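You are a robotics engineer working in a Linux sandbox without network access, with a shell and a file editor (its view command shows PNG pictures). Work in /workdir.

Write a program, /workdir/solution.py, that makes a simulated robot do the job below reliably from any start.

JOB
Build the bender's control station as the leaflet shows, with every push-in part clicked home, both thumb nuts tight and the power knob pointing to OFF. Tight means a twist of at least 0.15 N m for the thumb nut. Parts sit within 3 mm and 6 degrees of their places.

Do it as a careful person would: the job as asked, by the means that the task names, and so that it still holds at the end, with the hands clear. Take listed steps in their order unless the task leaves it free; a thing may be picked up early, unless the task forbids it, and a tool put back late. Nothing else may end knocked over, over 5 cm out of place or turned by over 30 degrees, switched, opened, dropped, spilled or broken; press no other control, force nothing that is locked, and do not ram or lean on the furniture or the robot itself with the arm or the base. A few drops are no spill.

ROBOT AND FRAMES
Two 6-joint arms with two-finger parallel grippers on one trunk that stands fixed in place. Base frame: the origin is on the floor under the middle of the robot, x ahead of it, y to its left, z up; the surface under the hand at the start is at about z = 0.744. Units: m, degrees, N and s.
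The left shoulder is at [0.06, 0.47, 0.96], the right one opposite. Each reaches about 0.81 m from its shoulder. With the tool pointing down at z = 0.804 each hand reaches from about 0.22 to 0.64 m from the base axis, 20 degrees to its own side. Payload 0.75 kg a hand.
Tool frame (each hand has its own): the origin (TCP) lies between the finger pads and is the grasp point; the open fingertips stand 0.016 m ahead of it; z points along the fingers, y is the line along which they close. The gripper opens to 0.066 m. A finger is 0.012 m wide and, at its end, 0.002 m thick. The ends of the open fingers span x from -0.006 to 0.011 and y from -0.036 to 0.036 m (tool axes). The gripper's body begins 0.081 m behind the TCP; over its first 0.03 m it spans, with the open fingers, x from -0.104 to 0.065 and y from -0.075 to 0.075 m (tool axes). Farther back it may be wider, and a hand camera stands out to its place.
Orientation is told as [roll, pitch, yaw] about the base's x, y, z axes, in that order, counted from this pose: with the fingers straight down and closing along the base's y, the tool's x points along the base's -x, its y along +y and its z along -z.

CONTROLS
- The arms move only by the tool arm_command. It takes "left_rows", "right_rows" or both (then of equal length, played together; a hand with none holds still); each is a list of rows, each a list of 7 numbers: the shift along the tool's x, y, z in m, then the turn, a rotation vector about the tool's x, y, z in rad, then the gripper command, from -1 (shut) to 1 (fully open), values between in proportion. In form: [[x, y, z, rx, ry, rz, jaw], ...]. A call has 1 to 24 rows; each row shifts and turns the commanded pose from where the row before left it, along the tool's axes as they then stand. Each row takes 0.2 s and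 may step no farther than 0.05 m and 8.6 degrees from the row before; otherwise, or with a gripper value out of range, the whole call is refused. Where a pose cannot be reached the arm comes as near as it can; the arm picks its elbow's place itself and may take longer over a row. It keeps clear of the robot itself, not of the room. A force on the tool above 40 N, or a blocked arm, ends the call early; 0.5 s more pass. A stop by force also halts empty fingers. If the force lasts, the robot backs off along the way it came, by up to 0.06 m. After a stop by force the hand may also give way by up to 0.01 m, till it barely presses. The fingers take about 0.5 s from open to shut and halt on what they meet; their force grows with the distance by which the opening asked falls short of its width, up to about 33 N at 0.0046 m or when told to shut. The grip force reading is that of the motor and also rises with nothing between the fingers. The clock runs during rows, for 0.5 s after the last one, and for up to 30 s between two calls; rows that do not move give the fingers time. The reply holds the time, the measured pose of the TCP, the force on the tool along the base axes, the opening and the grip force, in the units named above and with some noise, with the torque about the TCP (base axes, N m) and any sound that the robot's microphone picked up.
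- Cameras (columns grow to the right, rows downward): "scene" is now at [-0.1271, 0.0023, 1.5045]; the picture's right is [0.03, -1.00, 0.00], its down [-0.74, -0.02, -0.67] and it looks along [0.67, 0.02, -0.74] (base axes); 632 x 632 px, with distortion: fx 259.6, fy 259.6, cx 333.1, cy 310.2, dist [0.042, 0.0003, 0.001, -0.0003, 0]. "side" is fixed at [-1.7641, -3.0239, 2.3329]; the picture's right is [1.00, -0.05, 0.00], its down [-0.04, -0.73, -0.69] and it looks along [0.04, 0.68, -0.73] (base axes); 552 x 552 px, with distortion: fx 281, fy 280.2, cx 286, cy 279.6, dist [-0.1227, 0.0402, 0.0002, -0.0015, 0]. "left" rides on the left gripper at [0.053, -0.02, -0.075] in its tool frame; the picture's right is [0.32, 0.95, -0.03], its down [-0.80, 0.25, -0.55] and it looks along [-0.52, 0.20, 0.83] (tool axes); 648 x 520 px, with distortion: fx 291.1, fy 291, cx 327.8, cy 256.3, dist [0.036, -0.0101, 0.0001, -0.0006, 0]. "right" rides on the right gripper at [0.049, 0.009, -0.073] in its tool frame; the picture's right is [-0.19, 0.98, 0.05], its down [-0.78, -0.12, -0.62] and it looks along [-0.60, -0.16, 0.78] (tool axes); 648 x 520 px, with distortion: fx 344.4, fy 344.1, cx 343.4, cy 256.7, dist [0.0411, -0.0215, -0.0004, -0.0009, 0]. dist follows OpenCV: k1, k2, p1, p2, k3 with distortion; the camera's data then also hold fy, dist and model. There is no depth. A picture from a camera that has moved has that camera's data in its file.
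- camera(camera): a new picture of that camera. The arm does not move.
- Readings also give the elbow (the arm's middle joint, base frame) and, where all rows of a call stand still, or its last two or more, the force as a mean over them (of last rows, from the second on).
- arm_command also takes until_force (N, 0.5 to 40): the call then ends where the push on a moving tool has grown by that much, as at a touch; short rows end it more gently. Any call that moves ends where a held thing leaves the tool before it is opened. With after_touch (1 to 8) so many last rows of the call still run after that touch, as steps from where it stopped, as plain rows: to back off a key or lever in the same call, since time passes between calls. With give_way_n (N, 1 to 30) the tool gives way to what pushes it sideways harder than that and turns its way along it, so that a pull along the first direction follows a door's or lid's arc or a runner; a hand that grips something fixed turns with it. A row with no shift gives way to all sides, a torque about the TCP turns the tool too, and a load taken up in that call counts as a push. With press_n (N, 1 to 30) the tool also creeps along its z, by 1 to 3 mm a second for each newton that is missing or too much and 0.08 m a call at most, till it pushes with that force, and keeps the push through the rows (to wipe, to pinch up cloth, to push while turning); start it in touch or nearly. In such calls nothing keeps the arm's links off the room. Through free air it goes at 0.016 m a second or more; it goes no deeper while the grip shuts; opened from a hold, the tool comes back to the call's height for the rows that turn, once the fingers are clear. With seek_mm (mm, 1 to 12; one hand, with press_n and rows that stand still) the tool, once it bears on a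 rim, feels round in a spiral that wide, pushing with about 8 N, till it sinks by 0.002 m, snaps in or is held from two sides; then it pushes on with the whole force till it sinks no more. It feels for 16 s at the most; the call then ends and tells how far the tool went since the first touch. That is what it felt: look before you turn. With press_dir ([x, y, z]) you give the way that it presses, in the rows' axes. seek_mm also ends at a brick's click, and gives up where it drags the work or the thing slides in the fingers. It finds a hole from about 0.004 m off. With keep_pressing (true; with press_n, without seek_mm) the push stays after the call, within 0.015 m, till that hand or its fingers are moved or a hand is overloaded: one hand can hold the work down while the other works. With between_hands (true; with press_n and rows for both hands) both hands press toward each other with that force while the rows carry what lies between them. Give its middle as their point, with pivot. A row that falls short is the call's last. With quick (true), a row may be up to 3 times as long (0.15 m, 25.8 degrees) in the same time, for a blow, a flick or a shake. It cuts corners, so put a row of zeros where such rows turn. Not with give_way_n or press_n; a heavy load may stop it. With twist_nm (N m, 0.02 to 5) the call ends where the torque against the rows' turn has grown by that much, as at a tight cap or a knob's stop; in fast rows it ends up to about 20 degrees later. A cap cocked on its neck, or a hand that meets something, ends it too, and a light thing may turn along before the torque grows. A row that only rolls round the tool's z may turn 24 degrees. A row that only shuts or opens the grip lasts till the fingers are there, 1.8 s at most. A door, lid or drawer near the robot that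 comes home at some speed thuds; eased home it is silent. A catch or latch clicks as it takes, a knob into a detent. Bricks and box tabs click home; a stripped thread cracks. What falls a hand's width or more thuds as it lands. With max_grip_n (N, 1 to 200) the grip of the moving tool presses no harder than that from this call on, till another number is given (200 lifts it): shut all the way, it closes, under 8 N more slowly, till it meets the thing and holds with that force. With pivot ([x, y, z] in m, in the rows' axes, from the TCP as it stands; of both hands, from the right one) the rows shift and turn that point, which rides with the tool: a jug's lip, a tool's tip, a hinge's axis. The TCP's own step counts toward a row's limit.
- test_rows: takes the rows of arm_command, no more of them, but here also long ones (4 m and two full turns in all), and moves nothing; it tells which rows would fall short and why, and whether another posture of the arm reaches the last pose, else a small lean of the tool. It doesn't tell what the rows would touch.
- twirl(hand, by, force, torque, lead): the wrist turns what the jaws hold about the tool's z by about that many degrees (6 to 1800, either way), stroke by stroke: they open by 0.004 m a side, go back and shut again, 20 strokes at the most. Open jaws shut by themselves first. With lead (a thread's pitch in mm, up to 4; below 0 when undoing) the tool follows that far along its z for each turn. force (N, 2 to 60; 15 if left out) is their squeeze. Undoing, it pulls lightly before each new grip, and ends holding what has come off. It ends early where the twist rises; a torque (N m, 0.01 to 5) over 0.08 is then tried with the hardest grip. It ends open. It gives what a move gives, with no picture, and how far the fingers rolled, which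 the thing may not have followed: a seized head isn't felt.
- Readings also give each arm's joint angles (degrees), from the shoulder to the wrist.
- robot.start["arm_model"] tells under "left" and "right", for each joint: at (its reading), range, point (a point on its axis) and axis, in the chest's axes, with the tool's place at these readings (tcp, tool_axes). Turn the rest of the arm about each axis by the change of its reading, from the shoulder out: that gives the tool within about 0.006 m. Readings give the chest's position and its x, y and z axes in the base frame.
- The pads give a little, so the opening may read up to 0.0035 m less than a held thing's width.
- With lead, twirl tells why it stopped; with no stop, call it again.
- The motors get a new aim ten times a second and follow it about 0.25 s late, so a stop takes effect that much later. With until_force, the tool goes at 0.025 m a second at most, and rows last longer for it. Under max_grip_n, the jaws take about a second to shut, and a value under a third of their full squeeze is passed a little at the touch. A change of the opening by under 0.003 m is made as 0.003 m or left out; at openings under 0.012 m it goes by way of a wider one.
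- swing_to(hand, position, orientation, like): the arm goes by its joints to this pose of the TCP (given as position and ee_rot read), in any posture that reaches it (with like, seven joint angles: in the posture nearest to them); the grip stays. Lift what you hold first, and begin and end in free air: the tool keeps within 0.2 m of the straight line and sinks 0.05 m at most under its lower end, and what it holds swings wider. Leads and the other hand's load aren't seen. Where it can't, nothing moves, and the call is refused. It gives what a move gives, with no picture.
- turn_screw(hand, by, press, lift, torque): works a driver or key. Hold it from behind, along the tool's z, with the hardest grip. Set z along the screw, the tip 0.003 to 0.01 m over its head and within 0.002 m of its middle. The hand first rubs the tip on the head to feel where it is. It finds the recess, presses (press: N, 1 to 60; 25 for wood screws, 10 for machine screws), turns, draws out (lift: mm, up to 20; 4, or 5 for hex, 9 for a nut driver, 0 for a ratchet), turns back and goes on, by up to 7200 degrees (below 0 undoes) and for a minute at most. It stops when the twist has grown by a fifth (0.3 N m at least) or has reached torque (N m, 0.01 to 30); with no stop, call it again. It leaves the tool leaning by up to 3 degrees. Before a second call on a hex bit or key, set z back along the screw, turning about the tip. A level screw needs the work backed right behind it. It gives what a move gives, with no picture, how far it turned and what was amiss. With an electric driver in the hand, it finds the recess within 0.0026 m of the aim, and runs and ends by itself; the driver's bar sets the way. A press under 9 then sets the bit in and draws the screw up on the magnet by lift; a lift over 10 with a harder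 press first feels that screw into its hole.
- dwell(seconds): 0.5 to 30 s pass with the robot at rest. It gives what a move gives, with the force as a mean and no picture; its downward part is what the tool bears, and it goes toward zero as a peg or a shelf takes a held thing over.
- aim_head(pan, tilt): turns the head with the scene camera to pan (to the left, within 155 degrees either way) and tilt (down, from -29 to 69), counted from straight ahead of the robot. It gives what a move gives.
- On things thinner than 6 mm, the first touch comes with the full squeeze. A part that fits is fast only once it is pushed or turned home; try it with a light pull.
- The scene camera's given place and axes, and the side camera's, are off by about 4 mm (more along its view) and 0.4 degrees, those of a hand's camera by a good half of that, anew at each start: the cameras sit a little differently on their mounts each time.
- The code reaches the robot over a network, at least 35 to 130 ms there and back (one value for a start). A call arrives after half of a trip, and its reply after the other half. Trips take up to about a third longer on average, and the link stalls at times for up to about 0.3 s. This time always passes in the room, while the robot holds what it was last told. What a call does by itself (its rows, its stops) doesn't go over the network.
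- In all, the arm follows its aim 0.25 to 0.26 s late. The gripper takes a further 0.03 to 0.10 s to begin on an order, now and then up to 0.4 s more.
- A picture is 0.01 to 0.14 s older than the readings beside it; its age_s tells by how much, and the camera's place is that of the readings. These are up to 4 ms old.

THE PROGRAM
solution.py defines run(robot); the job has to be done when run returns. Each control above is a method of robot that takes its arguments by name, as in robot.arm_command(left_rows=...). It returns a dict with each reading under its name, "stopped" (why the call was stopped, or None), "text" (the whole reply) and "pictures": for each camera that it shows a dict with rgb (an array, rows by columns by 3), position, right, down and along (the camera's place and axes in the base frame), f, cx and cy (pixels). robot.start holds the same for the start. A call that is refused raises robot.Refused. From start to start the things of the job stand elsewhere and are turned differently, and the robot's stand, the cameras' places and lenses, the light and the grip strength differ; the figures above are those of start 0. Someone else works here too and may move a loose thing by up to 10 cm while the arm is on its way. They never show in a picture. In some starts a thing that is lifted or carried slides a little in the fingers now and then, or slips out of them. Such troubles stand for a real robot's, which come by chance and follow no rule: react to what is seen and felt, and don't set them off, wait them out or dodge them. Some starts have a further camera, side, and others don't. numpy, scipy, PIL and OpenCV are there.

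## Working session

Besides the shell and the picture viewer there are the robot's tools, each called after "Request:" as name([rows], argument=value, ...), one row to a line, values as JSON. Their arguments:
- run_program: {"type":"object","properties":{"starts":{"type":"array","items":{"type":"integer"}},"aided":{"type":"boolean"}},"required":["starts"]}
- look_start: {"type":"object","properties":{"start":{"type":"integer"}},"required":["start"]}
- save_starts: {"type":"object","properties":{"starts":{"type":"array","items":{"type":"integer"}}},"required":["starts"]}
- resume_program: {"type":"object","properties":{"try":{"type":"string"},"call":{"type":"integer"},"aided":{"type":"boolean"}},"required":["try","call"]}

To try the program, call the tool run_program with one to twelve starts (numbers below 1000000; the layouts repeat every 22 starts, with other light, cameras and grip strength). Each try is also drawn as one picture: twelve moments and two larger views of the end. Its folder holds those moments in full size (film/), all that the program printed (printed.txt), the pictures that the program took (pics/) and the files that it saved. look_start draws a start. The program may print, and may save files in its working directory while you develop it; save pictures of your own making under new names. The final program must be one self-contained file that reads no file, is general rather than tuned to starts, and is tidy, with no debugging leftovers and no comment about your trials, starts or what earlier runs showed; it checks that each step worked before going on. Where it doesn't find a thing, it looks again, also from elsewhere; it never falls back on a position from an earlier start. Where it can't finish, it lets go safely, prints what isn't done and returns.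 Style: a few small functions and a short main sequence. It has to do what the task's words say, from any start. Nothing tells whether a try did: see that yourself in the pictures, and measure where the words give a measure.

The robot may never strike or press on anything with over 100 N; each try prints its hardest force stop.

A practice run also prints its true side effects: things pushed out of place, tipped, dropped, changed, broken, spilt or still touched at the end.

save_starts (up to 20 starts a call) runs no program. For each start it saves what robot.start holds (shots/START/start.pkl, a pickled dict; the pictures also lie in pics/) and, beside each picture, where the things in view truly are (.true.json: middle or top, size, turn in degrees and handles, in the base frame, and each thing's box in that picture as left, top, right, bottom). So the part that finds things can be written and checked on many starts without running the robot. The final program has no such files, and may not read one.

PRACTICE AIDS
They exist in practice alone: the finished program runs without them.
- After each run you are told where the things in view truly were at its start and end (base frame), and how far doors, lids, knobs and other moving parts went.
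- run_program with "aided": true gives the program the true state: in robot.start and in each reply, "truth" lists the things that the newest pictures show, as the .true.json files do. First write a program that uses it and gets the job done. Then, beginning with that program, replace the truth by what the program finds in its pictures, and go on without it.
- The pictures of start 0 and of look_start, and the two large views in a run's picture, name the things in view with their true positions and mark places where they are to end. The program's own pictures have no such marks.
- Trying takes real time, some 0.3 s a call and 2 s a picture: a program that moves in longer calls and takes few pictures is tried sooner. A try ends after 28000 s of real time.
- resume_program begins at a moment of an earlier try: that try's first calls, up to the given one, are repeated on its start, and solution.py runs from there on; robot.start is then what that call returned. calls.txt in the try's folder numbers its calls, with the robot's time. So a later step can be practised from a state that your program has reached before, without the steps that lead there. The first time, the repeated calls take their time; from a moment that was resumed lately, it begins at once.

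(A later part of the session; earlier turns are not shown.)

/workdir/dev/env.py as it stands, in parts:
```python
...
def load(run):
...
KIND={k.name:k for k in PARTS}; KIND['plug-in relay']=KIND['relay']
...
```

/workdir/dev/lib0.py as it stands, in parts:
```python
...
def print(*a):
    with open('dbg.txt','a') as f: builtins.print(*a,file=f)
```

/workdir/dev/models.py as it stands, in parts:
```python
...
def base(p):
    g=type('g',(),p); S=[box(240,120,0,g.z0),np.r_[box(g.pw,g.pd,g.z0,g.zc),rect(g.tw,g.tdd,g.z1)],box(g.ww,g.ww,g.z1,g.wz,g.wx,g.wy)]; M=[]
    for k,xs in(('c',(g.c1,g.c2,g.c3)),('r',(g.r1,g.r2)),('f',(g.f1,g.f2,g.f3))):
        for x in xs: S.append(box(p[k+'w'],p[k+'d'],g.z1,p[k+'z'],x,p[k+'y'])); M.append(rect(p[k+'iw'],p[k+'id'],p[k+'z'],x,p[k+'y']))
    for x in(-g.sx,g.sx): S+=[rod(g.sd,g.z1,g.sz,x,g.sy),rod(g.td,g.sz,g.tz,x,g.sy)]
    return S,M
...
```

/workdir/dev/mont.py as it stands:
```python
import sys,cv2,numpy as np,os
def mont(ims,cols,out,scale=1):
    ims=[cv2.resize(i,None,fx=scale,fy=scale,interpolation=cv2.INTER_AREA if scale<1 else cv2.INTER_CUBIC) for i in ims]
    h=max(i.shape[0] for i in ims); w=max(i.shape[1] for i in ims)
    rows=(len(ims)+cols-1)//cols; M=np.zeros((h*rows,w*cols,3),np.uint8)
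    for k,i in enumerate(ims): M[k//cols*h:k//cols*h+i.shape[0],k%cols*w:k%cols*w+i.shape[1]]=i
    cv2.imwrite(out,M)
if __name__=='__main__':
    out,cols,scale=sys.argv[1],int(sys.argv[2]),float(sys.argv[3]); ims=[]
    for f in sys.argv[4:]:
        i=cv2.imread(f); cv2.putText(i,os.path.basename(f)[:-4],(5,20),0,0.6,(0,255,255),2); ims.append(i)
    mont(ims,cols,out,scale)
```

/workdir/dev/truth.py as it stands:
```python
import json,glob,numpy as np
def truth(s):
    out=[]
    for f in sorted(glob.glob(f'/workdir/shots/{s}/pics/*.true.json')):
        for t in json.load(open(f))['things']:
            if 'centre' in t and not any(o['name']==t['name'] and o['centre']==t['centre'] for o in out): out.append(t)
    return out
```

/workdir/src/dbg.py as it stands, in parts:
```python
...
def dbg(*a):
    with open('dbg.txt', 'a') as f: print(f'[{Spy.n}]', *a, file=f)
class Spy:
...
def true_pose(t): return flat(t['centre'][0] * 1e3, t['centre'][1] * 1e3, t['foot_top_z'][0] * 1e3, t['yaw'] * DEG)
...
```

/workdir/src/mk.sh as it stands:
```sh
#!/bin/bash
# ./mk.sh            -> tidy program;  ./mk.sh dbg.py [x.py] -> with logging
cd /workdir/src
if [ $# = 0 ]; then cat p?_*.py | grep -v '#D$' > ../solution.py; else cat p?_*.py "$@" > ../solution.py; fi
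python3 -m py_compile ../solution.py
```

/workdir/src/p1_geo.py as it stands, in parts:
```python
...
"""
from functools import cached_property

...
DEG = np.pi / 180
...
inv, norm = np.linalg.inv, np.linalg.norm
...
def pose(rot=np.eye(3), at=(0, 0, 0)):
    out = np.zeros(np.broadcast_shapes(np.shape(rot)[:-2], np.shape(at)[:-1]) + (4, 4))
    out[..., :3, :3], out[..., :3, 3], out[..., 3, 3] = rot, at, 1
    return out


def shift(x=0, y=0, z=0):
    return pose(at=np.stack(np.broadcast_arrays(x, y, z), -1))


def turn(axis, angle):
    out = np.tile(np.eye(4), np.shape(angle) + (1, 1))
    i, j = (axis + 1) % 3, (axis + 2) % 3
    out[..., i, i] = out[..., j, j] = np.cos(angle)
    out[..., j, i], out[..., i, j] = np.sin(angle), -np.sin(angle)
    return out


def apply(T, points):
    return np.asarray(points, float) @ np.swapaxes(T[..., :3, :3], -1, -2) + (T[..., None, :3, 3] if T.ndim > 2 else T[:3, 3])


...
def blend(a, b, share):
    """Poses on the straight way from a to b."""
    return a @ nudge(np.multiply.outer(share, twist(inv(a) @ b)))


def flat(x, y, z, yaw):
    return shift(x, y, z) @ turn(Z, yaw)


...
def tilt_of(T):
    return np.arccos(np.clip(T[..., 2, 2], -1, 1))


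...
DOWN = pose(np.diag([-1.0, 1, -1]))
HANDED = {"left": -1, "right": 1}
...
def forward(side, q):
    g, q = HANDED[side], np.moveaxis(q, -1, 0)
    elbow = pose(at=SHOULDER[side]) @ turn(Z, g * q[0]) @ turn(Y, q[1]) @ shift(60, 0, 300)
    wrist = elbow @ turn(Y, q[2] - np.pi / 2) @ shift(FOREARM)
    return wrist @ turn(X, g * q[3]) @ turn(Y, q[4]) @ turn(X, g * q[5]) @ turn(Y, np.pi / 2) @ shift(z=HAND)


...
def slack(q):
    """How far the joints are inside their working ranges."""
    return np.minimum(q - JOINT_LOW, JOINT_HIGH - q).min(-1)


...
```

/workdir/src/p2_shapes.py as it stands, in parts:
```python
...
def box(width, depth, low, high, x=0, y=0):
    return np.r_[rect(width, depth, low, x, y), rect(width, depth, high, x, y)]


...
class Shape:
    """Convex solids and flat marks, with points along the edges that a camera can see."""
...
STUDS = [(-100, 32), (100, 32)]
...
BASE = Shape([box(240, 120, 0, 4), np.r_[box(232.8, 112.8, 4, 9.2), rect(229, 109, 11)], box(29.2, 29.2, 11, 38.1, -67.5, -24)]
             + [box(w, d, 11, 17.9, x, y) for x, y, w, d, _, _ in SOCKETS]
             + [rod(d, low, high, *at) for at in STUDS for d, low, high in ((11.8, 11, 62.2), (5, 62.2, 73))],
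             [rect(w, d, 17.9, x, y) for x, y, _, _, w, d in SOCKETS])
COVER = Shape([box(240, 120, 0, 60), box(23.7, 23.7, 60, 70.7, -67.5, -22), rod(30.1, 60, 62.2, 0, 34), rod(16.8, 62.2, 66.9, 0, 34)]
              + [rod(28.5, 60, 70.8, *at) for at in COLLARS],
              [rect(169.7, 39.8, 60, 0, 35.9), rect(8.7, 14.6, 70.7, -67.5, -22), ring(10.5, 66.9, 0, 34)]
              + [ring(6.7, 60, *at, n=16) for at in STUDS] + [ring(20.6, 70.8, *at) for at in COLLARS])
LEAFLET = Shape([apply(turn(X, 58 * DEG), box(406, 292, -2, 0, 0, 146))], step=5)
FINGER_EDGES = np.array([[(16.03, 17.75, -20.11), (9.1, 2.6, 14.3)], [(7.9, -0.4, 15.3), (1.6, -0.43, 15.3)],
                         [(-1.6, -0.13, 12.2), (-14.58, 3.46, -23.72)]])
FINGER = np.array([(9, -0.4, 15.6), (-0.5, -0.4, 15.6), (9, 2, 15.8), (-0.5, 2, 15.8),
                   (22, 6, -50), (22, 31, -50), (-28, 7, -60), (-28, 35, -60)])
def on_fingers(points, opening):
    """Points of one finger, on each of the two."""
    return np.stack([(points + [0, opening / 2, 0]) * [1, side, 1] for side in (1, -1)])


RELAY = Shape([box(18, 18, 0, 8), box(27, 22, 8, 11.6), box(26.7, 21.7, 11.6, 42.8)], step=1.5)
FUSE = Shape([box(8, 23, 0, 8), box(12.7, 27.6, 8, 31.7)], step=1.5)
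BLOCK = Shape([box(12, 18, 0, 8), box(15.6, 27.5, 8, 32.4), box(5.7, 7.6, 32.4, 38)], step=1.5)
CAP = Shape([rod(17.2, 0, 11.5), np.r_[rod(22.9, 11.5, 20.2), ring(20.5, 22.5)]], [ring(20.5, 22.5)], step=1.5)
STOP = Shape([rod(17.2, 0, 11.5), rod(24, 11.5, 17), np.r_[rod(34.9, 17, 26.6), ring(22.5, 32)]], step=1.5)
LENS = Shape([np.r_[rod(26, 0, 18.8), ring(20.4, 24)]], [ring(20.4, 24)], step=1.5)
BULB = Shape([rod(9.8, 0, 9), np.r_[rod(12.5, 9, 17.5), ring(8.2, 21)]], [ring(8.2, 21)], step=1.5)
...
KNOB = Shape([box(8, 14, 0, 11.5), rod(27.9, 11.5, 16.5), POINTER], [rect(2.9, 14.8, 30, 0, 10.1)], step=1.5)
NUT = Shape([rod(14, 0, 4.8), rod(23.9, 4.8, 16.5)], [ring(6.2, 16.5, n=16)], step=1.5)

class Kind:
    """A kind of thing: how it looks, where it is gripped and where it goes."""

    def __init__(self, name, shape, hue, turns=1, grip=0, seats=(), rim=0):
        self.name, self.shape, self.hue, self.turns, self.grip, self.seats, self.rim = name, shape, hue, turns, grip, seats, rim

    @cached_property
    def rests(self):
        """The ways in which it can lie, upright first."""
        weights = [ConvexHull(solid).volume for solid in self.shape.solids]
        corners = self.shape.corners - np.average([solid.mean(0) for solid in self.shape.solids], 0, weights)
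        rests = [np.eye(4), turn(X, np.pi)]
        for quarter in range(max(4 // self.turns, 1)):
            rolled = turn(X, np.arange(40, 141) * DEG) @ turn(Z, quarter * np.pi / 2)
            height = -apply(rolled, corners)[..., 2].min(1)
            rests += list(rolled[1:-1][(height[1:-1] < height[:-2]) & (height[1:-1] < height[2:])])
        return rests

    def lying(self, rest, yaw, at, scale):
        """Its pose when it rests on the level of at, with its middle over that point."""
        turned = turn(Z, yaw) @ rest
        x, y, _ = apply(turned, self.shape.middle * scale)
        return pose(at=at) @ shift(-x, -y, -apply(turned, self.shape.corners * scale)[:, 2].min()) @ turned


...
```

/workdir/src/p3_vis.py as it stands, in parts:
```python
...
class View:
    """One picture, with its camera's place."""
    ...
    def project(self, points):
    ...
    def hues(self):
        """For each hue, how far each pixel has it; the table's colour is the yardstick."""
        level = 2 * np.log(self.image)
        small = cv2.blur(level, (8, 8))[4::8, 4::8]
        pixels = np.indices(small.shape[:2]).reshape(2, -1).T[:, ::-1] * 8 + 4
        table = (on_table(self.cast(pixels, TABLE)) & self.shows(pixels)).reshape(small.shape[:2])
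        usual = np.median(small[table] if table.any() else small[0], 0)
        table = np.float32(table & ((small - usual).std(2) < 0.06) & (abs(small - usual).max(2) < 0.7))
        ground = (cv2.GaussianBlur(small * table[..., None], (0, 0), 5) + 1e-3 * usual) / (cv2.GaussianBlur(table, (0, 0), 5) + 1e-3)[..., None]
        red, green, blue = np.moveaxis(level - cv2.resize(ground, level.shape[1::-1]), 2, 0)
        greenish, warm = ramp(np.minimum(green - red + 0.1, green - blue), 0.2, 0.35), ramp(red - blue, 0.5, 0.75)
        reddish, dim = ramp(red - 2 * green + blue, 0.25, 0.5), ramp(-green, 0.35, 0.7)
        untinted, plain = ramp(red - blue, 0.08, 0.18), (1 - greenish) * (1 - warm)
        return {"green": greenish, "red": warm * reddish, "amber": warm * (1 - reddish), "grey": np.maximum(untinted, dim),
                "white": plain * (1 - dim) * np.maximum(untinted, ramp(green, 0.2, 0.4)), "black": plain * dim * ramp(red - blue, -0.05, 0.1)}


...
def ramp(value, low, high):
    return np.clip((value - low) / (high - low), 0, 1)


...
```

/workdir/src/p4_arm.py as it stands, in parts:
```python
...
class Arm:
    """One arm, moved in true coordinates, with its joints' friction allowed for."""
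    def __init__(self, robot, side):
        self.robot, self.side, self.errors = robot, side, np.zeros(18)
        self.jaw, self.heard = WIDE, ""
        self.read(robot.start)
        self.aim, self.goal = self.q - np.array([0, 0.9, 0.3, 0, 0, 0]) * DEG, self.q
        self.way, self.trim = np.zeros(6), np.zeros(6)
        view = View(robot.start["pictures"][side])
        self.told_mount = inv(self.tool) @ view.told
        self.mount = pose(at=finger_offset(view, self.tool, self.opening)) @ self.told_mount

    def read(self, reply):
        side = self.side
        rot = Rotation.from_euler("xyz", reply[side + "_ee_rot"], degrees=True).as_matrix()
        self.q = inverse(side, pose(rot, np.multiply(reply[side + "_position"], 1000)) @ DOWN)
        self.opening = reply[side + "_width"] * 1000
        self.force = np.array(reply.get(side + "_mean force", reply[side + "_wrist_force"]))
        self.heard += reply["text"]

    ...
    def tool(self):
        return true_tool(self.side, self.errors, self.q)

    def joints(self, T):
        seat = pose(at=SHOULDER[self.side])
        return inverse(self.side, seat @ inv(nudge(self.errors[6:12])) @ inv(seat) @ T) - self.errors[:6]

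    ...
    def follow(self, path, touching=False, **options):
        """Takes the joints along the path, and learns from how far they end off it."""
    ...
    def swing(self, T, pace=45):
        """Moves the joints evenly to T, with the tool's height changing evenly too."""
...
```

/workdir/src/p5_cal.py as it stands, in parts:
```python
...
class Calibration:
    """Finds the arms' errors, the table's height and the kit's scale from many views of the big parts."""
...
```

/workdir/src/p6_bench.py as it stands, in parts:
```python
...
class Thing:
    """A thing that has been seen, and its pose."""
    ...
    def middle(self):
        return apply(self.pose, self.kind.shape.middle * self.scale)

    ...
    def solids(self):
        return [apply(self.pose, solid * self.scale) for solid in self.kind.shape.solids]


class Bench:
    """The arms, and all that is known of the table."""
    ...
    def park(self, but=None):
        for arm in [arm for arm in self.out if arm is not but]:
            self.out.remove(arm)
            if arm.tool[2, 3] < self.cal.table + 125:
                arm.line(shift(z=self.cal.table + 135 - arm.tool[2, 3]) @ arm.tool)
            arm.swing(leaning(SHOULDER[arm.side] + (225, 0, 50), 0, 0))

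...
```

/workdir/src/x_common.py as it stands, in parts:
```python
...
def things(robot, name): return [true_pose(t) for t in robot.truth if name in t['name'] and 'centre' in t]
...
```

```bash
cd /workdir/src; python3 - <<'EOF'
s=open('p2_shapes.py').read()
a=s.index("class Kind:")
s=s[:a]+'''def hand_points():
    """Points on one finger, and on the gripper's body with its cameras."""
    tip, root = FINGER[[[0, 1], [2, 3]]], FINGER[[[4, 6], [5, 7]]]
    edges = tip + np.multiply.outer(np.linspace(0, 1, 13) ** 1.6, root - tip)
    blocks = [np.mgrid[-35:35:5j, -100:100:13j, -70:-160:4j], np.mgrid[-104:65:10j, -75:75:10j, -81:-160:4j],
              np.mgrid[30:78:4j, -45:45:7j, -58:-160:6j]]
    return np.linspace(edges[:, :, 0], edges[:, :, 1], 5).reshape(-1, 3), np.hstack([b.reshape(3, -1) for b in blocks]).T


FINGER_POINTS, BODY_POINTS = hand_points()


class Kind:
    """A kind of thing: how it looks, where and from which sides it is gripped, and where it goes."""

    def __init__(self, name, shape, hue, grip=None, sides=range(0, 360, 15), turns=24, seats=(), rim=0):
        self.name, self.shape, self.hue, self.grip = name, shape, hue, np.array(grip)
        self.sides, self.turns, self.seats, self.rim = np.array(sides) * DEG, turns, seats, rim

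    @cached_property
    def rests(self):
        """The ways in which it can lie, upright first."""
        weights = [ConvexHull(solid).volume for solid in self.shape.solids]
        corners = self.shape.corners - np.average([solid.mean(0) for solid in self.shape.solids], 0, weights)
        rests = [np.eye(4), turn(X, np.pi)]
        for quarter in range(max(4 // self.turns, 1)):
            rolled = turn(X, np.arange(181) * DEG) @ turn(Z, quarter * np.pi / 2)
            height = -apply(rolled, corners)[..., 2].min(1)
            rests += [rolled[k] for k in range(50, 131) if height[k] <= height[k - 9:k + 10].min()]
        return rests

    def lying(self, rest, yaw, at, scale):
        """Its pose when it rests on the level of at, with its middle over that point."""
        turned = turn(Z, yaw) @ rest
        x, y, _ = apply(turned, self.shape.middle * scale)
        return pose(at=at) @ shift(-x, -y, -apply(turned, self.shape.corners * scale)[:, 2].min()) @ turned

    def alike(self, T):
        """The poses that cannot be told from T."""
        return T @ turn(Z, np.arange(self.turns) * 2 * np.pi / self.turns)

    @cache
    def grasps(self, scale):
        """The tool's poses in the thing's frame, side by side; the widths gripped; how poor each hold is."""
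        holds = np.array([(-4, 10, 0), (0, 10, 4), (1.5, 10, 10), (-4, 13.5, 16)])
        side, lean, hold = (a.ravel() for a in np.meshgrid(self.sides, np.arange(-24, 24) * 7.5 * DEG, range(4), indexing="ij"))
        raised, depth, poor = holds[hold].T
        across = np.where((lean == 0) & (self.shape is NUT), 0.5, 4)
        tools = pose(at=self.grip * scale) @ flat(0, 0, raised, side) @ turn(Y, -lean) @ DOWN @ shift(-across, 0, -depth)
        handle = max(k for k, planes in enumerate(self.shape.planes) if (planes @ np.r_[self.grip, 1]).max() < 0)
        widths = np.ptp(self.shape.solids[handle] @ tools[:, :3, 1].T, axis=0) * scale
        for k in range(len(tools)):
            points = apply(tools[k], np.r_[on_fingers(FINGER_POINTS, widths[k] + 4).reshape(-1, 3), BODY_POINTS]) / scale
            points = points[(abs(points - self.shape.middle) < np.ptp(self.shape.corners, axis=0) / 2 + 2).all(1)]
            if any(((points @ p[:, :3].T + p[:, 3]).max(1) < 1.5).any() for j, p in enumerate(self.shape.planes) if j != handle):
                poor[k] = np.inf
        return tools, widths, poor


SQUARE = (0, 90, 180, 270)
LEAFLET_KIND = Kind("leaflet", LEAFLET, "grey")
BASE_KIND = Kind("base", BASE, "grey", (-67.5, -24, 30), SQUARE, 1)
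COVER_KIND = Kind("cover", COVER, "grey", (22.5, -22, 67.5), (30, 45, 60, 210, 225, 240), 1, [(0, 0, 5.5)], 10.5)
NUT_KIND = Kind("thumb nut", NUT, "amber", (0, 0, 9.5), seats=[(*at, 60) for at in STUDS], rim=8)
INNER = [Kind("relay", RELAY, "amber", (0, 0, 34), SQUARE, 2, [(x, 31, 10) for x in (-60, -18)], 8),
         Kind("fuse carrier", FUSE, "white", (0, 0, 26), SQUARE, 2, [(x, 31, 10) for x in (19, 45, 71)], 8),
         Kind("green contact block", BLOCK, "green", (0, 0, 26), SQUARE, 2, [(x, -26, 10) for x in (-22.5, 22.5)], 8),
         Kind("red contact block", BLOCK, "red", (0, 0, 26), SQUARE, 2, [(67.5, -26, 10)], 8)]
OUTER = [Kind("pilot bulb", BULB, "white", (0, 0, 15.5), seats=[(0, 34, 60)], rim=7),
         Kind("lamp lens", LENS, "amber", (0, 0, 15), seats=[(0, 34, 62.2)], rim=4.8),
         Kind("power knob", KNOB, "black", (0, -2, 24.5), (90, 270), 1, [(-67.5, -22, 59.3)], 11.5),
         Kind("green button cap", CAP, "green", (0, 0, 19.5), seats=[(-22.5, -22, 59.3)], rim=11.5),
         Kind("black button cap", CAP, "black", (0, 0, 19.5), seats=[(22.5, -22, 59.3)], rim=11.5),
         Kind("stop button cap", STOP, "red", (0, 0, 25), seats=[(67.5, -22, 59.3)], rim=11.5)]
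PARTS = INNER + [NUT_KIND] + OUTER
'''
s=s.replace("LEAFLET = Shape([apply(turn(X, 58 * DEG), box(406, 292, -2, 0, 0, 146))], step=5)","LEAFLET = Shape([apply(turn(X, 58 * DEG), box(406, 292, -2, 0, 0, 146))], step=5)\nLEAFLET_ROOM = [box(430, 200 - y, 0, 2 * y + 20, 0, 95 + y / 2) for y in range(0, 120, 10)]\nSURROUNDINGS = [box(175, 1400, 0, 845, 87.5), box(1100, 100, 0, 1100, 550, 710)]")
open('p2_shapes.py','w').write(s)
s=open('p1_geo.py').read()
s=s.replace("import cached_property","import cache, cached_property")
open('p1_geo.py','w').write(s)
s=open('p3_vis.py').read()
a=s.index("        greenish, warm = ramp("); b=s.index("        return {\"green\"")
s=s[:a]+'''        greenish, warm = ramp(np.minimum(green - red + 0.05, green - blue), 0.13, 0.28), ramp(red - blue, 0.38, 0.62)
        reddish, dim = ramp(red - 2 * green + blue, 0.2, 0.5), ramp(-green, 0.35, 0.7)
        untinted, plain = ramp(red - blue, 0.08, 0.18), (1 - greenish) * (1 - ramp(red - blue, 0.45, 0.7))
'''+s[b:]
open('p3_vis.py','w').write(s)
EOF
cat > p7_plan.py <<'EOF'


# ---------------------------------------------------------------- planning

REGRASP = 60


class Relief:
    """How high things stand over each millimetre of the table, with several margins round them."""

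    def __init__(self, solids, table):
        self.table, self.maps = table, {margin: np.zeros((1600, 1100), np.uint8) for margin in (1, 3, 7, 14)}
        for solid in sorted(solids, key=lambda solid: solid[:, 2].max()):
            outline = cv2.convexHull((solid[:, :2] + (0, 800)).round().astype(np.int32))
            height = int(np.clip(round(solid[:, 2].max() - table), 0, 255))
            for margin, heights in self.maps.items():
                cv2.polylines(cv2.fillConvexPoly(heights, outline, height), [outline], True, height, 2 * margin)

    def clearance(self, points, margin):
        x, y = (points[..., 0] + 0.5).clip(0, 1099).astype(int), (points[..., 1] + 800.5).clip(0, 1599).astype(int)
        return (points[..., 2] - self.table - self.maps[margin][y, x]).min(-1)

    def strain(self, arm, tools, openings):
        """How awkward each tool pose is; endless where it is out of reach or the hand would hit something."""
        lean = 180 - tilt_of(tools) / DEG
        above = shift(z=np.maximum(self.table + CRUISE - tools[:, 2, 3], 35)) @ tools
        room = np.minimum(slack(arm.joints(tools)), slack(arm.joints(above)) + 2 * DEG) / DEG
        cost = np.where((room > 2) & (lean < 58), 0.4 * lean + (lean - 25).clip(0) + 1.5 * (14 - room).clip(0), np.inf)
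        index = np.flatnonzero(cost < np.inf)
        fingers = np.concatenate([(FINGER_POINTS + np.outer(openings[index] / 2, (0, 1, 0))[:, None]) * (1, side, 1) for side in (1, -1)], 1)
        fingers, body = apply(tools[index], fingers), apply(tools[index], BODY_POINTS)
        for points, margin, gap, price in ((fingers, 1, 1.2, np.inf), (fingers, 3, 1.2, 25), (fingers, 7, 1.2, 8),
                                           (body, 7, 4, np.inf), (body, 14, 12, 15)):
            cost[index] += np.where(self.clearance(points, margin) < gap, price, 0)
        return cost

    def free_spots(self):
        """Places spread over the table where a part can be set down with room round it."""
        room = cv2.distanceTransform(np.uint8(self.maps[1] == 0), cv2.DIST_L2, 5)[::5, ::5]
        y, x = np.indices(room.shape) * 5 - np.array([800, 0])[:, None, None]
        spots = {np.argmax(np.minimum(room, 60) - np.hypot(x - u, y - v) / 2) for u in (270, 370, 470, 570) for v in range(-420, 421, 70)}
        return [np.array([x.flat[k], y.flat[k], self.table]) for k in sorted(spots) if room.flat[k] > 42]


def grasp_costs(bench, relief, kind, T, gap=10):
    """The strain of each arm's each grasp on a thing at T, by arm, by alike turn and by grasp."""
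    tools, widths, poor = kind.grasps(round(bench.cal.scale, 2))
    tools, costs = T @ tools, np.full((2, len(poor)), np.inf)
    level = (abs(tools[:, 2, 1]) < 0.2) & (poor < np.inf)
    costs[:, level] = [relief.strain(arm, tools[level], widths[level] + gap) + poor[level] / 2 for arm in bench.arms]
    return costs.reshape(2, kind.turns, -1)


def seating_cost(kind, tools):
    """Parts are pushed home with the hand nearly upright; a nut needs it quite upright."""
    lean = 180 - tilt_of(tools) / DEG
    if kind is COVER_KIND:
        return 0 * lean
    return np.where(lean < (3 if kind is NUT_KIND else 39), 4 * (lean - 20).clip(0), np.inf)


def plan(bench, thing, seat=None):
    """The first carry on a thing's best way to the seat, or to a free spot: cost, arm, grasp, width, stop or None."""
    kind, relief, scale = thing.kind, bench.relief(thing), bench.cal.scale
    tools, widths, _ = kind.grasps(round(scale, 2))
    here = grasp_costs(bench, relief, kind, thing.pose)
    onward, first, stops = np.full(here[:, 0].shape, np.inf), np.full(here[:, 0].shape, -1), []
    if seat is not None:
        onward = (grasp_costs(bench, relief, kind, seat, 5) + seating_cost(kind, tools).reshape(kind.turns, -1)).min(1)
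    if kind in PARTS and here.min() < np.inf and (here + onward[:, None]).min() > here.min() + REGRASP + 20:
        spots = bench.relief(thing, bench.reserved).free_spots()
        rests = kind.rests if tilt_of(thing.pose) > 0.3 else kind.rests[:1]
        stops = [kind.lying(rest, yaw * DEG, at, scale) for rest in rests if rest[2, 2] > -0.5 for at in spots
                 for yaw in range(0, 360 // (kind.turns if rest[2, 2] > 0.99 else 1), 30)]
        there = np.array([grasp_costs(bench, relief, kind, T).min(1) + norm(T[:3, 3] - thing.middle) / 60 for T in stops])
        for _ in range(3):
            rest_of_way = (there + onward).min((1, 2)) + REGRASP if seat is not None else 200 * tilt_of(np.array(stops))
            by_stop = there + rest_of_way[:, None, None]
            first, onward = np.where(by_stop.min(0) < onward, by_stop.argmin(0), first), np.minimum(by_stop.min(0), onward)
    total = here + onward[:, None]
    side, turned, grasp = np.unravel_index(total.argmin(), total.shape)
    index = turned * total.shape[2] + grasp
    return total.min(), bench.arms[side], tools[index], widths[index], (stops + [None])[first[side, grasp]]
EOF
cat > /workdir/dev/t5.py <<'EOF'
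exec(open('/workdir/dev/env.py').read())
from truth import truth
CRUISE=135
class A(Arm):
    def __init__(s,side): s.side=side; s.errors=np.zeros(18)
class B:
    reserved=[]
    def relief(s,but=None,more=()): return Relief([x for t in s.things if t is not but for x in t.solids]+SURROUNDINGS+list(more),s.cal.table)
def sim(n,W):
    b=B(); b.arms=[A('left'),A('right')]; b.cal=Calibration(b.arms); tr=truth(n)+[t for t in (truth(n+22) if n<20 else []) if 'nut' in t['name'] and not any('nut' in u['name'] for u in truth(n))]
    t=[t for t in tr if 'station base' in t['name']][0]; sc=b.cal.scale=t['size'][0]/.24; z=b.cal.table=t['foot_top_z'][0]*1e3
    W=flat(W[0],W[1],z,W[2]*DEG); base=Thing(BASE_KIND,true_pose(t),sc); cover=Thing(COVER_KIND,[true_pose(t) for t in tr if 'cover' in t['name']][0],sc)
    parts=[Thing(KIND[t['name']],true_pose(t),sc) for t in tr if 'station' not in t['name']]
    for p in parts: p.pose[2,3]=z
    b.things=[base,cover]+parts; out=[]
    path=blend(base.pose,W,np.linspace(0,1,7)); b.reserved=[apply(T,box(260*sc,140*sc,0,9)) for T in path]+[apply(W,box(240*sc+60,120*sc+60,0,9))]
    zone=Relief(b.reserved,z)
    for p in parts:
        if zone.clearance(np.vstack(p.solids),7)<-1:
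            c,a,G,w,stop=plan(b,p); out.append('clear' if c<np.inf else 'NOCLEAR')
            if c<np.inf: p.pose=stop
    rel=b.relief(base); c=np.max([grasp_costs(b,rel,BASE_KIND,T) for T in path],0); out.append('drag%.0f'%c.min()); base.pose=W; b.reserved=b.reserved[-1:]; holder=base
    for k in INNER+[COVER_KIND,NUT_KIND]+OUTER:
        for s in k.seats:
            if k is NUT_KIND and not any(p.kind is k for p in parts):
                at=min(b.relief(None,b.reserved).free_spots(),key=lambda a:norm(a[:2]-(450,300))); p=Thing(k,pose(at=at),sc); parts.append(p); b.things.append(p)
            S=holder.pose@pose(at=np.multiply(s,sc)); cand=[p for p in parts+[cover] if p.kind is k]
            for i in range(3 if cand else 0):
                (c,a,G,w,stop),p=min(((plan(b,p,S),p) for p in cand),key=lambda r:r[0][0])
                if c==np.inf: out.append(f'NO({k.name} {p.middle.round()})'); stop=None
                else: out.append(f"{k.name[:2]}{a.side[0].upper()}{180-tilt_of(G)/DEG:.0f}"+('*' if stop is not None else ''))
                p.pose=S if stop is None else stop
                if stop is None:
                    if p in parts: parts.remove(p)
                    break
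        if k is COVER_KIND: holder=cover
    return out
W=eval(sys.argv[1])
for n in eval(sys.argv[2]):
    t0=time.time(); print(n,*sim(n,W),'%.0fs'%(time.time()-t0),flush=True)
EOF
cd ../dev; OMP_NUM_THREADS=1 python3 t5.py "(310,0,-90)" "range(0,22,2)" > /tmp/a & OMP_NUM_THREADS=1 python3 t5.py "(310,0,-90)" "range(1,22,2)" >/tmp/b; wait; cat /tmp/a /tmp/b
```

```text
0 clear drag10 reR15 reR0 fuR0 fuR0 fuR8 grR8 grR22 reR0 coL0 thL0 thL15* thR15* thR0 piL0 laR0 poL0 grR0 blL0 stR0 9s
2 clear drag24 reR15 reR0 fuR0 fuR0 fuR0 grR0 grR15 reR0 coL30 thL0 thL15* thR15* thR0 piL8 laL0 poR8 grR0 blR0 stR0 9s
4 clear clear drag0 reL38* reL0 NO(relay [636.  10. 769.]) fuL0 fuL8 fuR22 grR0 grR0 reR0 coL0 thL0 thL15* thR15* thR0 NO(pilot bulb [667. -67. 758.]) laR38* laR0 poR15 grR0 blR45* blR0 stR0 15s
6 clear drag17 reR8 reR8 fuR0 fuR0 fuL15 grR0 grR0 reR0 coL22 thL0 thL15* thR15* thR0 piL0 laR0 poR0 grR0 blR0 stR0 9s
8 clear clear drag0 reR15 reR38* reR0 fuR0 fuR15 fuR30 grR0 grL0 reR0 coL0 thL0 thL15* thR15* thR0 piL0 laR0 poR8 grR15 blR0 stR22 13s
10 clear clear clear drag0 reR15 reR0 fuL0 fuR15 fuR38* fuR0 grR0 NO(green contact block [610. -20. 763.]) reR0 coL8 thL0 thL15* thR15* thR0 piL0 laL0 poR15 grR0 blR0 stR15 16s
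12 clear drag9 reR30 NO(relay [680. -95. 771.]) fuR0 fuR0 fuL15 grL0 grR15 reR15 coL0 thL0 thL15* thR15* thR0 piR38* piR0 laR15 poR8 grR0 blR0 stR0 9s
14 clear drag24 reR15 reR22 fuR0 fuR8 fuR8 grR0 grR0 reR0 coL0 thL0 thL15* thR15* thR0 piR0 laL0 poR8 grR0 blL0 stR30 9s
16 clear drag0 reR15 reR30* reR0 fuR0 fuR0 fuR15 grR0 grR8 reR0 coL15 thL0 thL15* thR15* thR0 piL0 laL0 poR15 grR0 blL0 stR8 8s
18 clear clear drag0 reR15 reR15 fuR0 fuR0 fuR8 grL22 NO(green contact block [ 700. -245.  754.]) reR38* reR0 coL0 thL0 thL15* thR15* thR0 piL0 laR0 poR0 grL0 blR45* blR0 stR0 12s
20 drag16 reR15 reR0 fuR0 fuL8 fuR30 grR0 grR8 reR0 coL0 thL0 thL15* thR15* thR0 piR8 laL0 poR30 grR0 blR8 stR30 6s
1 clear clear clear drag0 reR15 reR30 fuR0 fuR15 fuR38* fuR0 grR15 grR22* grR0 reR0 coL0 thL0 thL15* thR15* thR0 piL0 laL15 poL45* poL0 grR0 blR8 stR0 21s
3 clear clear drag12 reR15 reR0 fuR8 fuR8 fuR15 grR0 grR0 reR0 coL0 thL0 thL15* thR15* thR0 piR0 laR0 poR15 grL0 blL0 stR0 10s
5 clear draginf reR15 reR15 fuR0 fuR0 fuL15 grR0 grR38* grR0 reR0 coL0 thL0 thL15* thR15* thR0 piL0 laR0 poR0 grR0 blR0 stR15 13s
7 clear drag10 reR15 reR0 fuR0 fuR0 fuR0 grR0 grR8 reR0 coL8 thL0 thL15* thR15* thR0 laL0 poR22 grR0 blR0 stR0 7s
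9 clear clear clear drag9 reR15 reR30 fuR0 fuR0 fuR38* fuR0 grR0 grR15 reR0 coL8 thL0 thL15* thR15* thR0 piL0 laL0 poR8 grL0 blR0 stR22 18s
11 clear drag0 reR8 reR0 fuL0 fuR15 fuR30 grR0 grR8 reR0 coL0 thL0 thL15* thR15* thR0 piR8 laL0 poR0 grR0 blL0 stR8 9s
13 clear drag30 reR15 reR0 fuR0 fuR0 fuL8 grR8 grR15 reR15 coL0 thL0 thL15* thR15* thR0 piR0 laL0 poR0 grR0 blR0 stR0 8s
15 drag21 reR15 reR0 fuR0 fuR0 fuR22 grR0 grR0 reR0 coL22 thL0 thL15* thR15* thR0 piL0 laR0 poR8 grR0 blL0 stR15 7s
17 clear clear drag0 reR15 reR22 fuR0 fuL8 fuR0 grR0 grR0 reR15 coL0 thL0 thL15* thR15* thR0 piR8 laR0 poR8 grL0 blR22 stR0 10s
19 clear drag0 reR15 NO(relay [653. -98. 768.]) fuR0 fuR0 fuR0 grR15 grR22 NO(red contact block [617.  15. 766.]) coL0 thL0 thL15* thR15* thR0 laR8 poL0 grR0 blL0 stR22 6s
21 clear clear drag0 reR15 reR15 fuR0 fuR0 fuR0 grL0 grR15 reR0 coL0 thL0 thL15* thR15* thR0 piL15 laR0 poR15 grR0 blR0 stR22 7s
```

```bash
cat > /workdir/dev/t2.py <<'EOF'
exec(open('/workdir/dev/env.py').read())
class R: pass
ims=[];M=[]
for s in range(0,42):
    r=R(); r.start=pickle.load(open(f'/workdir/shots/{s}/start.pkl','rb')); r.start.setdefault('text','')
    A=[Arm(r,x) for x in HANDED]; M+=[a.mount[:3,3] for a in A]
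    v=View(r.start['pictures']['scene'])
    if v.focal[0]>318 and len(ims)<6:
        for a in A:
            u=v.project(apply(a.tool,(0,0,-70))); im=cv2.resize(cv2.getRectSubPix(v.rgb[...,::-1].copy(),(140,140),tuple(u)),None,fx=3,fy=3,interpolation=cv2.INTER_CUBIC)
            im=np.uint8(255*(im/255)**.5); c=(v.project((a.tool@a.mount)[:3,3])-u+70)*3; cv2.circle(im,tuple(c.astype(int).tolist()),4,(0,0,255),1); ims.append(im)
print(np.min(M,0),np.max(M,0))
mont(ims,3,'/workdir/v/a.png',.9)
EOF
OMP_NUM_THREADS=1 python3 /workdir/dev/t2.py
```

```text
[ 41.56 -20.06 -78.22] [ 58.55  22.6  -64.73]
```

View /workdir/v/a.png

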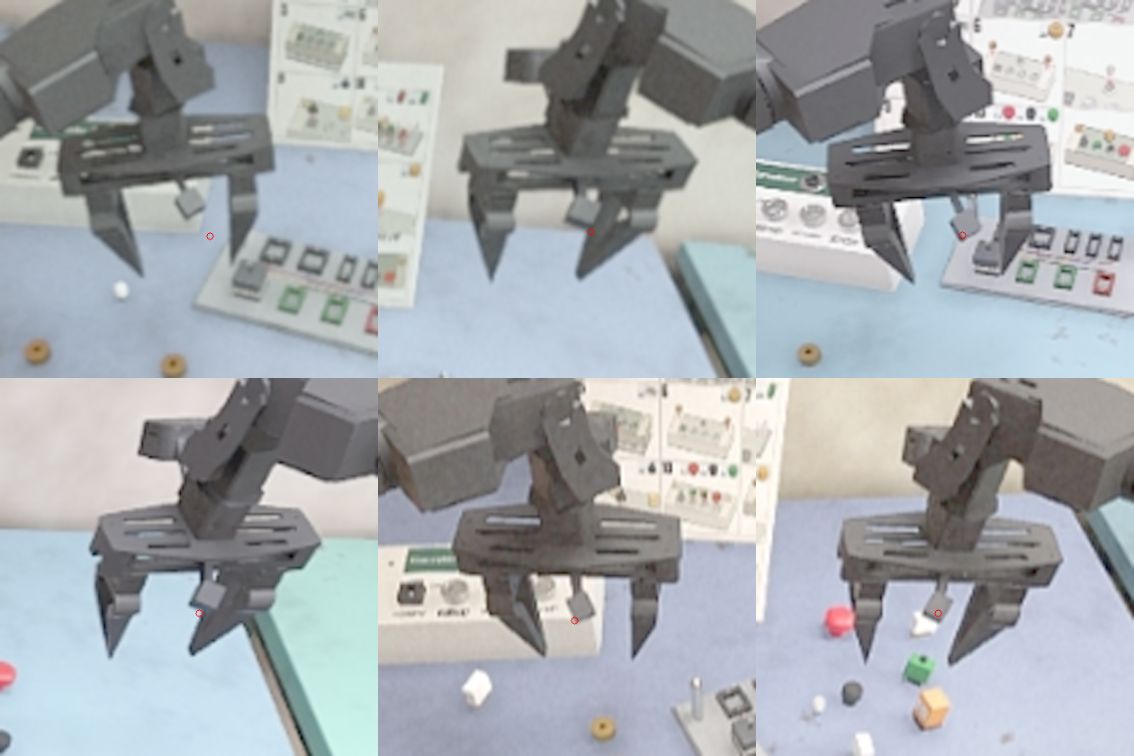

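```bash
cd /workdir/src; python3 - <<'EOF'
s=open('p2_shapes.py').read()
s=s.replace('''    blocks = [np.mgrid[-35:35:5j, -100:100:13j, -70:-160:4j], np.mgrid[-104:65:10j, -75:75:10j, -81:-160:4j],
              np.mgrid[30:78:4j, -45:45:7j, -58:-160:6j]]
    return np.linspace(edges[:, :, 0], edges[:, :, 1], 5).reshape(-1, 3), np.hstack([b.reshape(3, -1) for b in blocks]).T


FINGER_POINTS, BODY_POINTS = hand_points()
''','''    return np.linspace(edges[:, :, 0], edges[:, :, 1], 5).reshape(-1, 3)


def body_points(mount):
    """Points on the gripper's body with its cameras, and on the room that they sweep as the hand draws back."""
    rail, bracket, camera = (grid.reshape(3, -1).T for grid in (
        np.mgrid[-35:35:5j, -100:100:13j, -72:-90:2j], np.mgrid[-104:35:9j, -45:45:6j, -81:-130:2j], np.mgrid[-13:13:3j, -13:13:3j, -22:1:2j]))
    return np.vstack([np.r_[rail, bracket, apply(mount, camera)] - (0, 0, back) for back in (0, 25, 50)])


FINGER_POINTS = finger_points()
''').replace('''def hand_points():
    """Points on one finger, and on the gripper's body with its cameras."""
''','''def finger_points():
''')
s=s.replace("def grasps(self, scale):","def grasps(self, arm, scale):").replace("BODY_POINTS]) / scale","arm.body]) / scale")
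s=s.replace("        return tools, widths, poor\n","        askew = (self.shape.planes[handle][:, :3] @ tools[:, :3, 1].T).max(0) < 0.99\n        return tools, widths, poor + ASKEW * askew\n")
s=s.replace("FINGER_POINTS = finger_points()\n","FINGER_POINTS, ASKEW = finger_points(), 60\n")
s=s.replace("(-4, 10, 0), (0, 10, 4), (1.5, 10, 10), (-4, 13.5, 16)","(-4, 10, 0), (0, 10, 2), (1.5, 10, 5), (-4, 13.5, 8)")
s=s.replace("SQUARE = (0, 90, 180, 270)\n","").replace("SQUARE, ","")
s=s.replace("grip=None, sides=range(0, 360, 15), turns=24, seats=(), rim=0","grip=None, turns=24, seats=(), rim=0, sides=range(0, 360, 15)")
s=s.replace("(30, 45, 60, 210, 225, 240), 1, [(0, 0, 5.5)], 10.5)","1, [(0, 0, 5.5)], 10.5, (30, 45, 60, 210, 225, 240))")
s=s.replace("(90, 270), 1, [(-67.5, -22, 59.3)], 11.5)","1, [(-67.5, -22, 59.3)], 11.5)")
s=s.replace(", seats=[",", 24, [")
s=s.replace("askew = (self.shape.planes[handle][:, :3] @ tools[:, :3, 1].T).max(0) < 0.99","askew = np.ptp(self.shape.planes[handle][:, :3] @ tools[:, :3, 1].T, axis=0) < 1.98")
open('p2_shapes.py','w').write(s)
s=open('p4_arm.py').read()
s=s.replace("self.opening)) @ self.told_mount\n","self.opening)) @ self.told_mount\n        self.body = body_points(self.mount)\n")
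open('p4_arm.py','w').write(s)
s=open('p7_plan.py').read()
s=s.replace("BODY_POINTS","arm.body")
a=s.index("def grasp_costs"); b=s.index("def seating_cost")
s=s[:a]+'''def grasp_costs(bench, relief, kind, T, seating=False):
    """What each grasp on a thing at T costs, by arm, by alike turn and by grasp."""
    costs = []
    for arm in bench.arms:
        tools, widths, poor = kind.grasps(arm, round(bench.cal.scale, 2))
        tools = T @ tools
        cost = np.where(abs(tools[:, 2, 1]) < 0.2, poor, np.inf)
        if seating:
            cost += np.where(poor < ASKEW, seating_cost(kind, tools), np.inf)
        some = cost < np.inf
        cost[some] += relief.strain(arm, tools[some], widths[some] + (5 if seating else 10))
        costs.append(cost.reshape(kind.turns, -1))
    return np.array(costs)


'''+s[b:]
s=s.replace("kind.grasps(round(scale, 2))","kind.grasps(bench.arms[0], round(scale, 2))")
s=s.replace("(grasp_costs(bench, relief, kind, seat, 5) + seating_cost(kind, tools).reshape(kind.turns, -1)).min(1)","grasp_costs(bench, relief, kind, seat, seating=True).min(1)")
open('p7_plan.py','w').write(s)
s=open('../dev/t5.py').read()
s=s.replace("s.errors=np.zeros(18)","s.errors=np.zeros(18); s.body=body_points(shift(55,10,-68)@turn(Y,-35*DEG))")
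s=s.replace("+('*' if stop is not None else '')","+('*' if stop is not None else '')+(f'({c:.0f})' if c>130 else '')")
open('../dev/t5.py','w').write(s)
EOF
cd ../dev; OMP_NUM_THREADS=1 python3 t5.py "(310,0,-90)" "(4,10,12,1)" > /tmp/a & OMP_NUM_THREADS=1 python3 t5.py "(310,0,-90)" "(5,18,19,13)" >/tmp/b; wait; cat /tmp/a /tmp/b
```

```text
4 clear clear drag0 reL38*(136) reL0 NO(relay [636.  10. 769.]) fuL0 fuL8 fuR22 grR0 grR0 reR0 coL0 thL0 thL15*(207) thR15* thR0 NO(pilot bulb [667. -67. 758.]) laR38*(137) laR0 poR15 grR0 blR45*(163) blR0 stR0 44s
10 clear clear clear drag0 reR15 reR0 fuL0 fuR15 fuR38*(138) fuR0 grR0 grR45*(280) grR0 reR0 coL8 thL0 thL30*(158) thR0 piL0 laL0 poR15 grR0 blR0 stR15 101s
12 clear drag6 reR30 NO(relay [680. -95. 771.]) fuR0 fuR0 fuL15 grL0 grR15 reR15 coL0 thL0 thL15*(203) thR15* thR0 piR38*(138) piR0 laR15 poR8 grR0 blR0 stR0 19s
1 clear clear clear drag0 reR15 reR30 fuR0 fuR15 fuR38*(134) fuR0 grR15 grR15 reR0 coL0 thL0 thL15*(235) thR15* thR0 piL0 laL15 poL45*(172) poL0 grR0 blR8 stR0 115s
5 clear draginf reR15 reR15 fuR0 fuR0 fuL15 grR0 grR38*(136) grR0 reR0 coL0 thL0 thL15*(202) thR15* thR0 piL0 laR0 poR0 grR0 blR0 stR15 45s
18 clear clear drag0 reR15 reR15 fuR0 fuR0 fuR8 grL22 grR30*(234) grR0 reR38*(145) reR0 coL0 thL0 thL15*(207) thR15* thR0 piL0 laR0 poR0 grL0 blR45*(167) blR0 stR0 56s
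19 clear drag0 reR15 reR38*(258) reR0 fuR0 fuR0 fuR0 grR15 grR22 reL45*(306) reL8 coL0 thL0 thL15*(202) thR15* thR0 laR8 poL0 grR0 blL0 stR22 56s
13 clear drag30 reR15 reR0 fuR0 fuR0 fuL8 grR8 grR15 reR15 coL0 thL0 thL30*(161) thR0 piR0 laL0 poR0 grR0 blR0 stR0 25s
```

```bash
cd /workdir/src; python3 - <<'EOF'
s=open('p7_plan.py').read()
s=s.replace("def grasp_costs(bench, relief, kind, T, seating=False):","def grasp_costs(bench, relief, kind, T, seating=False, askew=True):")
s=s.replace('''        cost = np.where(abs(tools[:, 2, 1]) < 0.2, poor, np.inf)
        if seating:
            cost += np.where(poor < ASKEW, seating_cost(kind, tools), np.inf)
''','''        cost = np.where((abs(tools[:, 2, 1]) < 0.2) & (askew | (poor < ASKEW)), poor, np.inf)
        if seating:
            cost += seating_cost(kind, tools)
''')
s=s.replace("seat, seating=True)","seat, seating=True, askew=False)")
s=s.replace("        there = np.array([grasp_costs(bench, relief, kind, T).min(1)","        handy = np.tile(here.min((0, 1)) < here.min() + 30, kind.turns)\n        there = np.array([grasp_costs(bench, relief, kind, T, askew=handy).min(1)")
open('p7_plan.py','w').write(s)
s=open('../dev/t5.py').read()
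s=s.replace("if c==np.inf: out.append(f'NO({k.name} {p.middle.round()})'); stop=None","if c==np.inf: out.append(f'NO({k.name} {p.middle.round()})'); stop=None; why(b,p,[p.pose])")
s=s.replace("out.append('drag%.0f'%c.min());","out.append('drag%.0f'%c.min()); c.min()<np.inf or why(b,base,path);")
s=s.replace("def sim(","""def why(b,p,Ts):
    f=lambda ts: np.max([grasp_costs(b,Relief([x for t in ts for x in t.solids],b.cal.table),p.kind,T) for T in Ts],0).min((1,2)).round()
    print(p.kind.name,'alone',f([]),[(t.kind.name,t.middle.round(),f([t])) for t in b.things if t is not p and (f([t])>f([])+10).any()])
def sim(""")
open('../dev/t5.py','w').write(s)
EOF
cd ../dev; OMP_NUM_THREADS=1 python3 t5.py "(310,0,-90)" "(4,)" > /tmp/a & OMP_NUM_THREADS=1 python3 t5.py "(310,0,-90)" "(5,12)" >/tmp/b; wait; cat /tmp/a /tmp/b
```

```text
relay alone [inf inf] []
pilot bulb alone [inf inf] []
4 clear clear drag0 reL38*(136) reL0 NO(relay [636.  10. 769.]) fuL0 fuL8 fuR22 grR0 grR0 reR0 coL0 thL0 thL15*(207) thR15* thR0 NO(pilot bulb [667. -67. 758.]) laR38*(137) laR0 poR15 grR0 blR45*(163) blR0 stR0 25s
base alone [28. inf] []
5 clear draginf reR15 reR15 fuR0 fuR0 fuL15 grR0 grR38*(136) grR0 reR0 coL0 thL0 thL15*(202) thR15* thR0 piL0 laR0 poR0 grR0 blR0 stR15 31s
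relay alone [inf 61.] [('fuse carrier', array([ 542., -221.,  765.]), array([inf, 76.])), ('power knob', array([ 569., -157.,  764.]), array([inf, inf]))]
12 clear drag6 reR30 NO(relay [680. -95. 771.]) fuR0 fuR0 fuL15 grL0 grR15 reR15 coL0 thL0 thL15*(203) thR15* thR0 piR38*(138) piR0 laR15 poR8 grR0 blR0 stR0 20s
```

```bash
cd /workdir; python3 -c "
import pickle
m=pickle.load(open('shots/0/start.pkl','rb'))['arm_model']['left']
print([ (j['range']) for j in (m['joints'] if 'joints' in m else m.values())])"; grep -rh "fell short\|falls short\|could not\|reach" runs/*/dbg.txt | cut -c1-200 | sort | uniq -c | sort -rn | head -5
```

```text
      1 [1] right hand would fall short: row 2 (row 2: the arm is stretched; short by 0.408 m and 0.0 degrees; no clear posture reaches the last pose from here)
      1 [1] right hand would fall short: row 2 (row 2: joint 5 at its end (1 is at the shoulder); short by 0.425 m and 0.0 degrees; no clear posture reaches the last pose from here)
      1 [1]    >> right hand would fall short: row 2 (row 2: the arm is stretched; short by 0.408 m and 0.0 degrees; no clear posture reaches the last pose from here)
      1 [1]    >> right hand would fall short: row 2 (row 2: joint 5 at its end (1 is at the shoulder); short by 0.425 m and 0.0 degrees; no clear posture reaches the last pose from here)
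      1 [134]    >> right hand out of reach, approached as far as the arm can: row 9 (row 9: joint 6 at its end (1 is at the shoulder); short by 0.007 m and 2.0 degrees)Traceback (most recent call last):
  File "<string>", line 4, in <module>
    print([ (j['range']) for j in (m['joints'] if 'joints' in m else m.values())])
             ~^^^^^^^^^
TypeError: list indices must be integers or slices, not str
```

```bash
cd /workdir; python3 -c "
import pickle
m=pickle.load(open('shots/0/start.pkl','rb'))['arm_model']['left']
print(str(m)[:900])"; grep -l "joint 6 at its end" runs/*/dbg.txt; cd src; cat > x1.py <<'EOF'
DATA=[]
def run(robot):
    robot = Spy(robot); b = Bench(robot); b.park(); a=b.arms[1]
    q0=np.array([-3,40,40,0,30,0])*DEG
    a.swing(forward('right',q0))
    for q in ([-3,55,24,0,20,0],[-3,62,20,0,20,0],[-3,66,18,0,20,0],[-3,68,16,0,20,0],[-3,70,14,0,20,0],[-3,70,20,0,20,0],[-3,72,20,0,20,0],[-3,74,20,0,15,0],[-3,77,18,0,10,0],[-3,60,30,0,20,0]):
        a.follow(np.linspace(a.goal,np.array(q)*DEG,5)[1:],touching=True); dbg(q,a.aim/DEG,a.q/DEG,a.tool[:3,3],a.force)
EOF
sed -i 's/^REGRASP = 60/REGRASP, CRUISE = 60, 135/' p7_plan.py; ./mk.sh dbg.py x1.py
```

```text
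{'at': [53.53, 25.55, 0.0, 57.69, 0.01, 97.67, 53.5], 'range': [[-175.0, 175.0], [-104.0, 70.0], [0.0, 0.0], [2.0, 178.0], [-175.0, 175.0], [-105.0, 126.0], [-175.0, 175.0]], 'point': [[0.06, 0.47, -0.048], [0.06, 0.47, 0.0], [0.06, 0.47, 0.0], [0.1688, 0.3227, 0.245], [0.2869, 0.163, 0.2685], [0.3459, 0.0832, 0.2803], [0.3449, 0.0845, 0.1756]], 'axis': [[0.0, 0.0, -1.0], [0.8042, 0.5944, 0.0], [0.0, 0.0, 0.0], [0.8042, 0.5944, 0.0], [-0.5902, 0.7986, -0.1178], [0.8042, 0.5944, -0.0002], [0.0096, -0.0126, 0.9999]], 'slides': [False, False, False, False, False, False, False], 'tcp': [0.3441, 0.0857, 0.0806], 'tool_axes': [[-1.0, -0.0003, 0.0088], [-0.0002, 0.9999, 0.0126], [-0.0088, 0.0126, -0.9999]]}
runs/024_start0/dbg.txt
```

Request:
run_program(starts=[48], aided=true)

```text
start 48: the program ran to its end; ended at 25 s after 13 calls; force stops 0; side effects: none; picture: runs/030_start48/film.png
truly, at the start (base frame, m): control station base middle [0.472, 0.18, 0.785], turned -69.0 degrees; control station cover middle [0.583, 0.371, 0.784], turned -83.0 degrees; plug-in relay middle [0.673, 0.155, 0.769], turned -97.0 degrees; plug-in relay middle [0.636, 0.01, 0.769], turned -80.0 degrees; fuse carrier middle [0.539, -0.038, 0.763], turned -98.0 degrees; fuse carrier middle [0.382, 0.313, 0.763], turned 66.0 degrees; fuse carrier middle [0.45, 0.516, 0.763], turned 146.0 degrees; green contact block middle [0.389, -0.105, 0.766], turned -57.0 degrees; green contact block middle [0.477, -0.099, 0.766], turned -72.0 degrees; red contact block middle [0.391, -0.012, 0.766], turned -95.0 degrees; green button cap middle [0.493, -0.138, 0.758], turned -30.0 degrees; black button cap middle [0.715, -0.189, 0.758], turned -85.0 degrees; stop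 button cap middle [0.459, -0.215, 0.763], turned -98.0 degrees; power knob middle [0.593, -0.115, 0.762], turned -56.0 degrees; pilot bulb middle [0.667, -0.067, 0.758], turned -64.0 degrees; lamp lens middle [0.624, -0.066, 0.759], turned -89.0 degrees
truly, at the end (base frame, m): control station base middle [0.472, 0.18, 0.785], turned -69.0 degrees; control station cover middle [0.583, 0.371, 0.784], turned -83.0 degrees; plug-in relay middle [0.673, 0.155, 0.769], turned -97.0 degrees; plug-in relay middle [0.636, 0.01, 0.769], turned -80.0 degrees; fuse carrier middle [0.539, -0.038, 0.763], turned -98.0 degrees; fuse carrier middle [0.382, 0.313, 0.763], turned 66.0 degrees; fuse carrier middle [0.45, 0.516, 0.763], turned 146.0 degrees; green contact block middle [0.389, -0.105, 0.766], turned -57.0 degrees; green contact block middle [0.477, -0.099, 0.766], turned -72.0 degrees; red contact block middle [0.391, -0.012, 0.766], turned -95.0 degrees; green button cap middle [0.493, -0.138, 0.758], turned -30.0 degrees; black button cap middle [0.715, -0.189, 0.758], turned -85.0 degrees; stop button cap middle [0.459, -0.215, 0.763], turned -98.0 degrees; power knob middle [0.593, -0.115, 0.762], turned -56.0 degrees; lamp lens middle [0.624, -0.066, 0.759], turned -89.0 degrees; thumb nut middle [0.332, 0.307, 0.755], turned -72.0 degrees
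```

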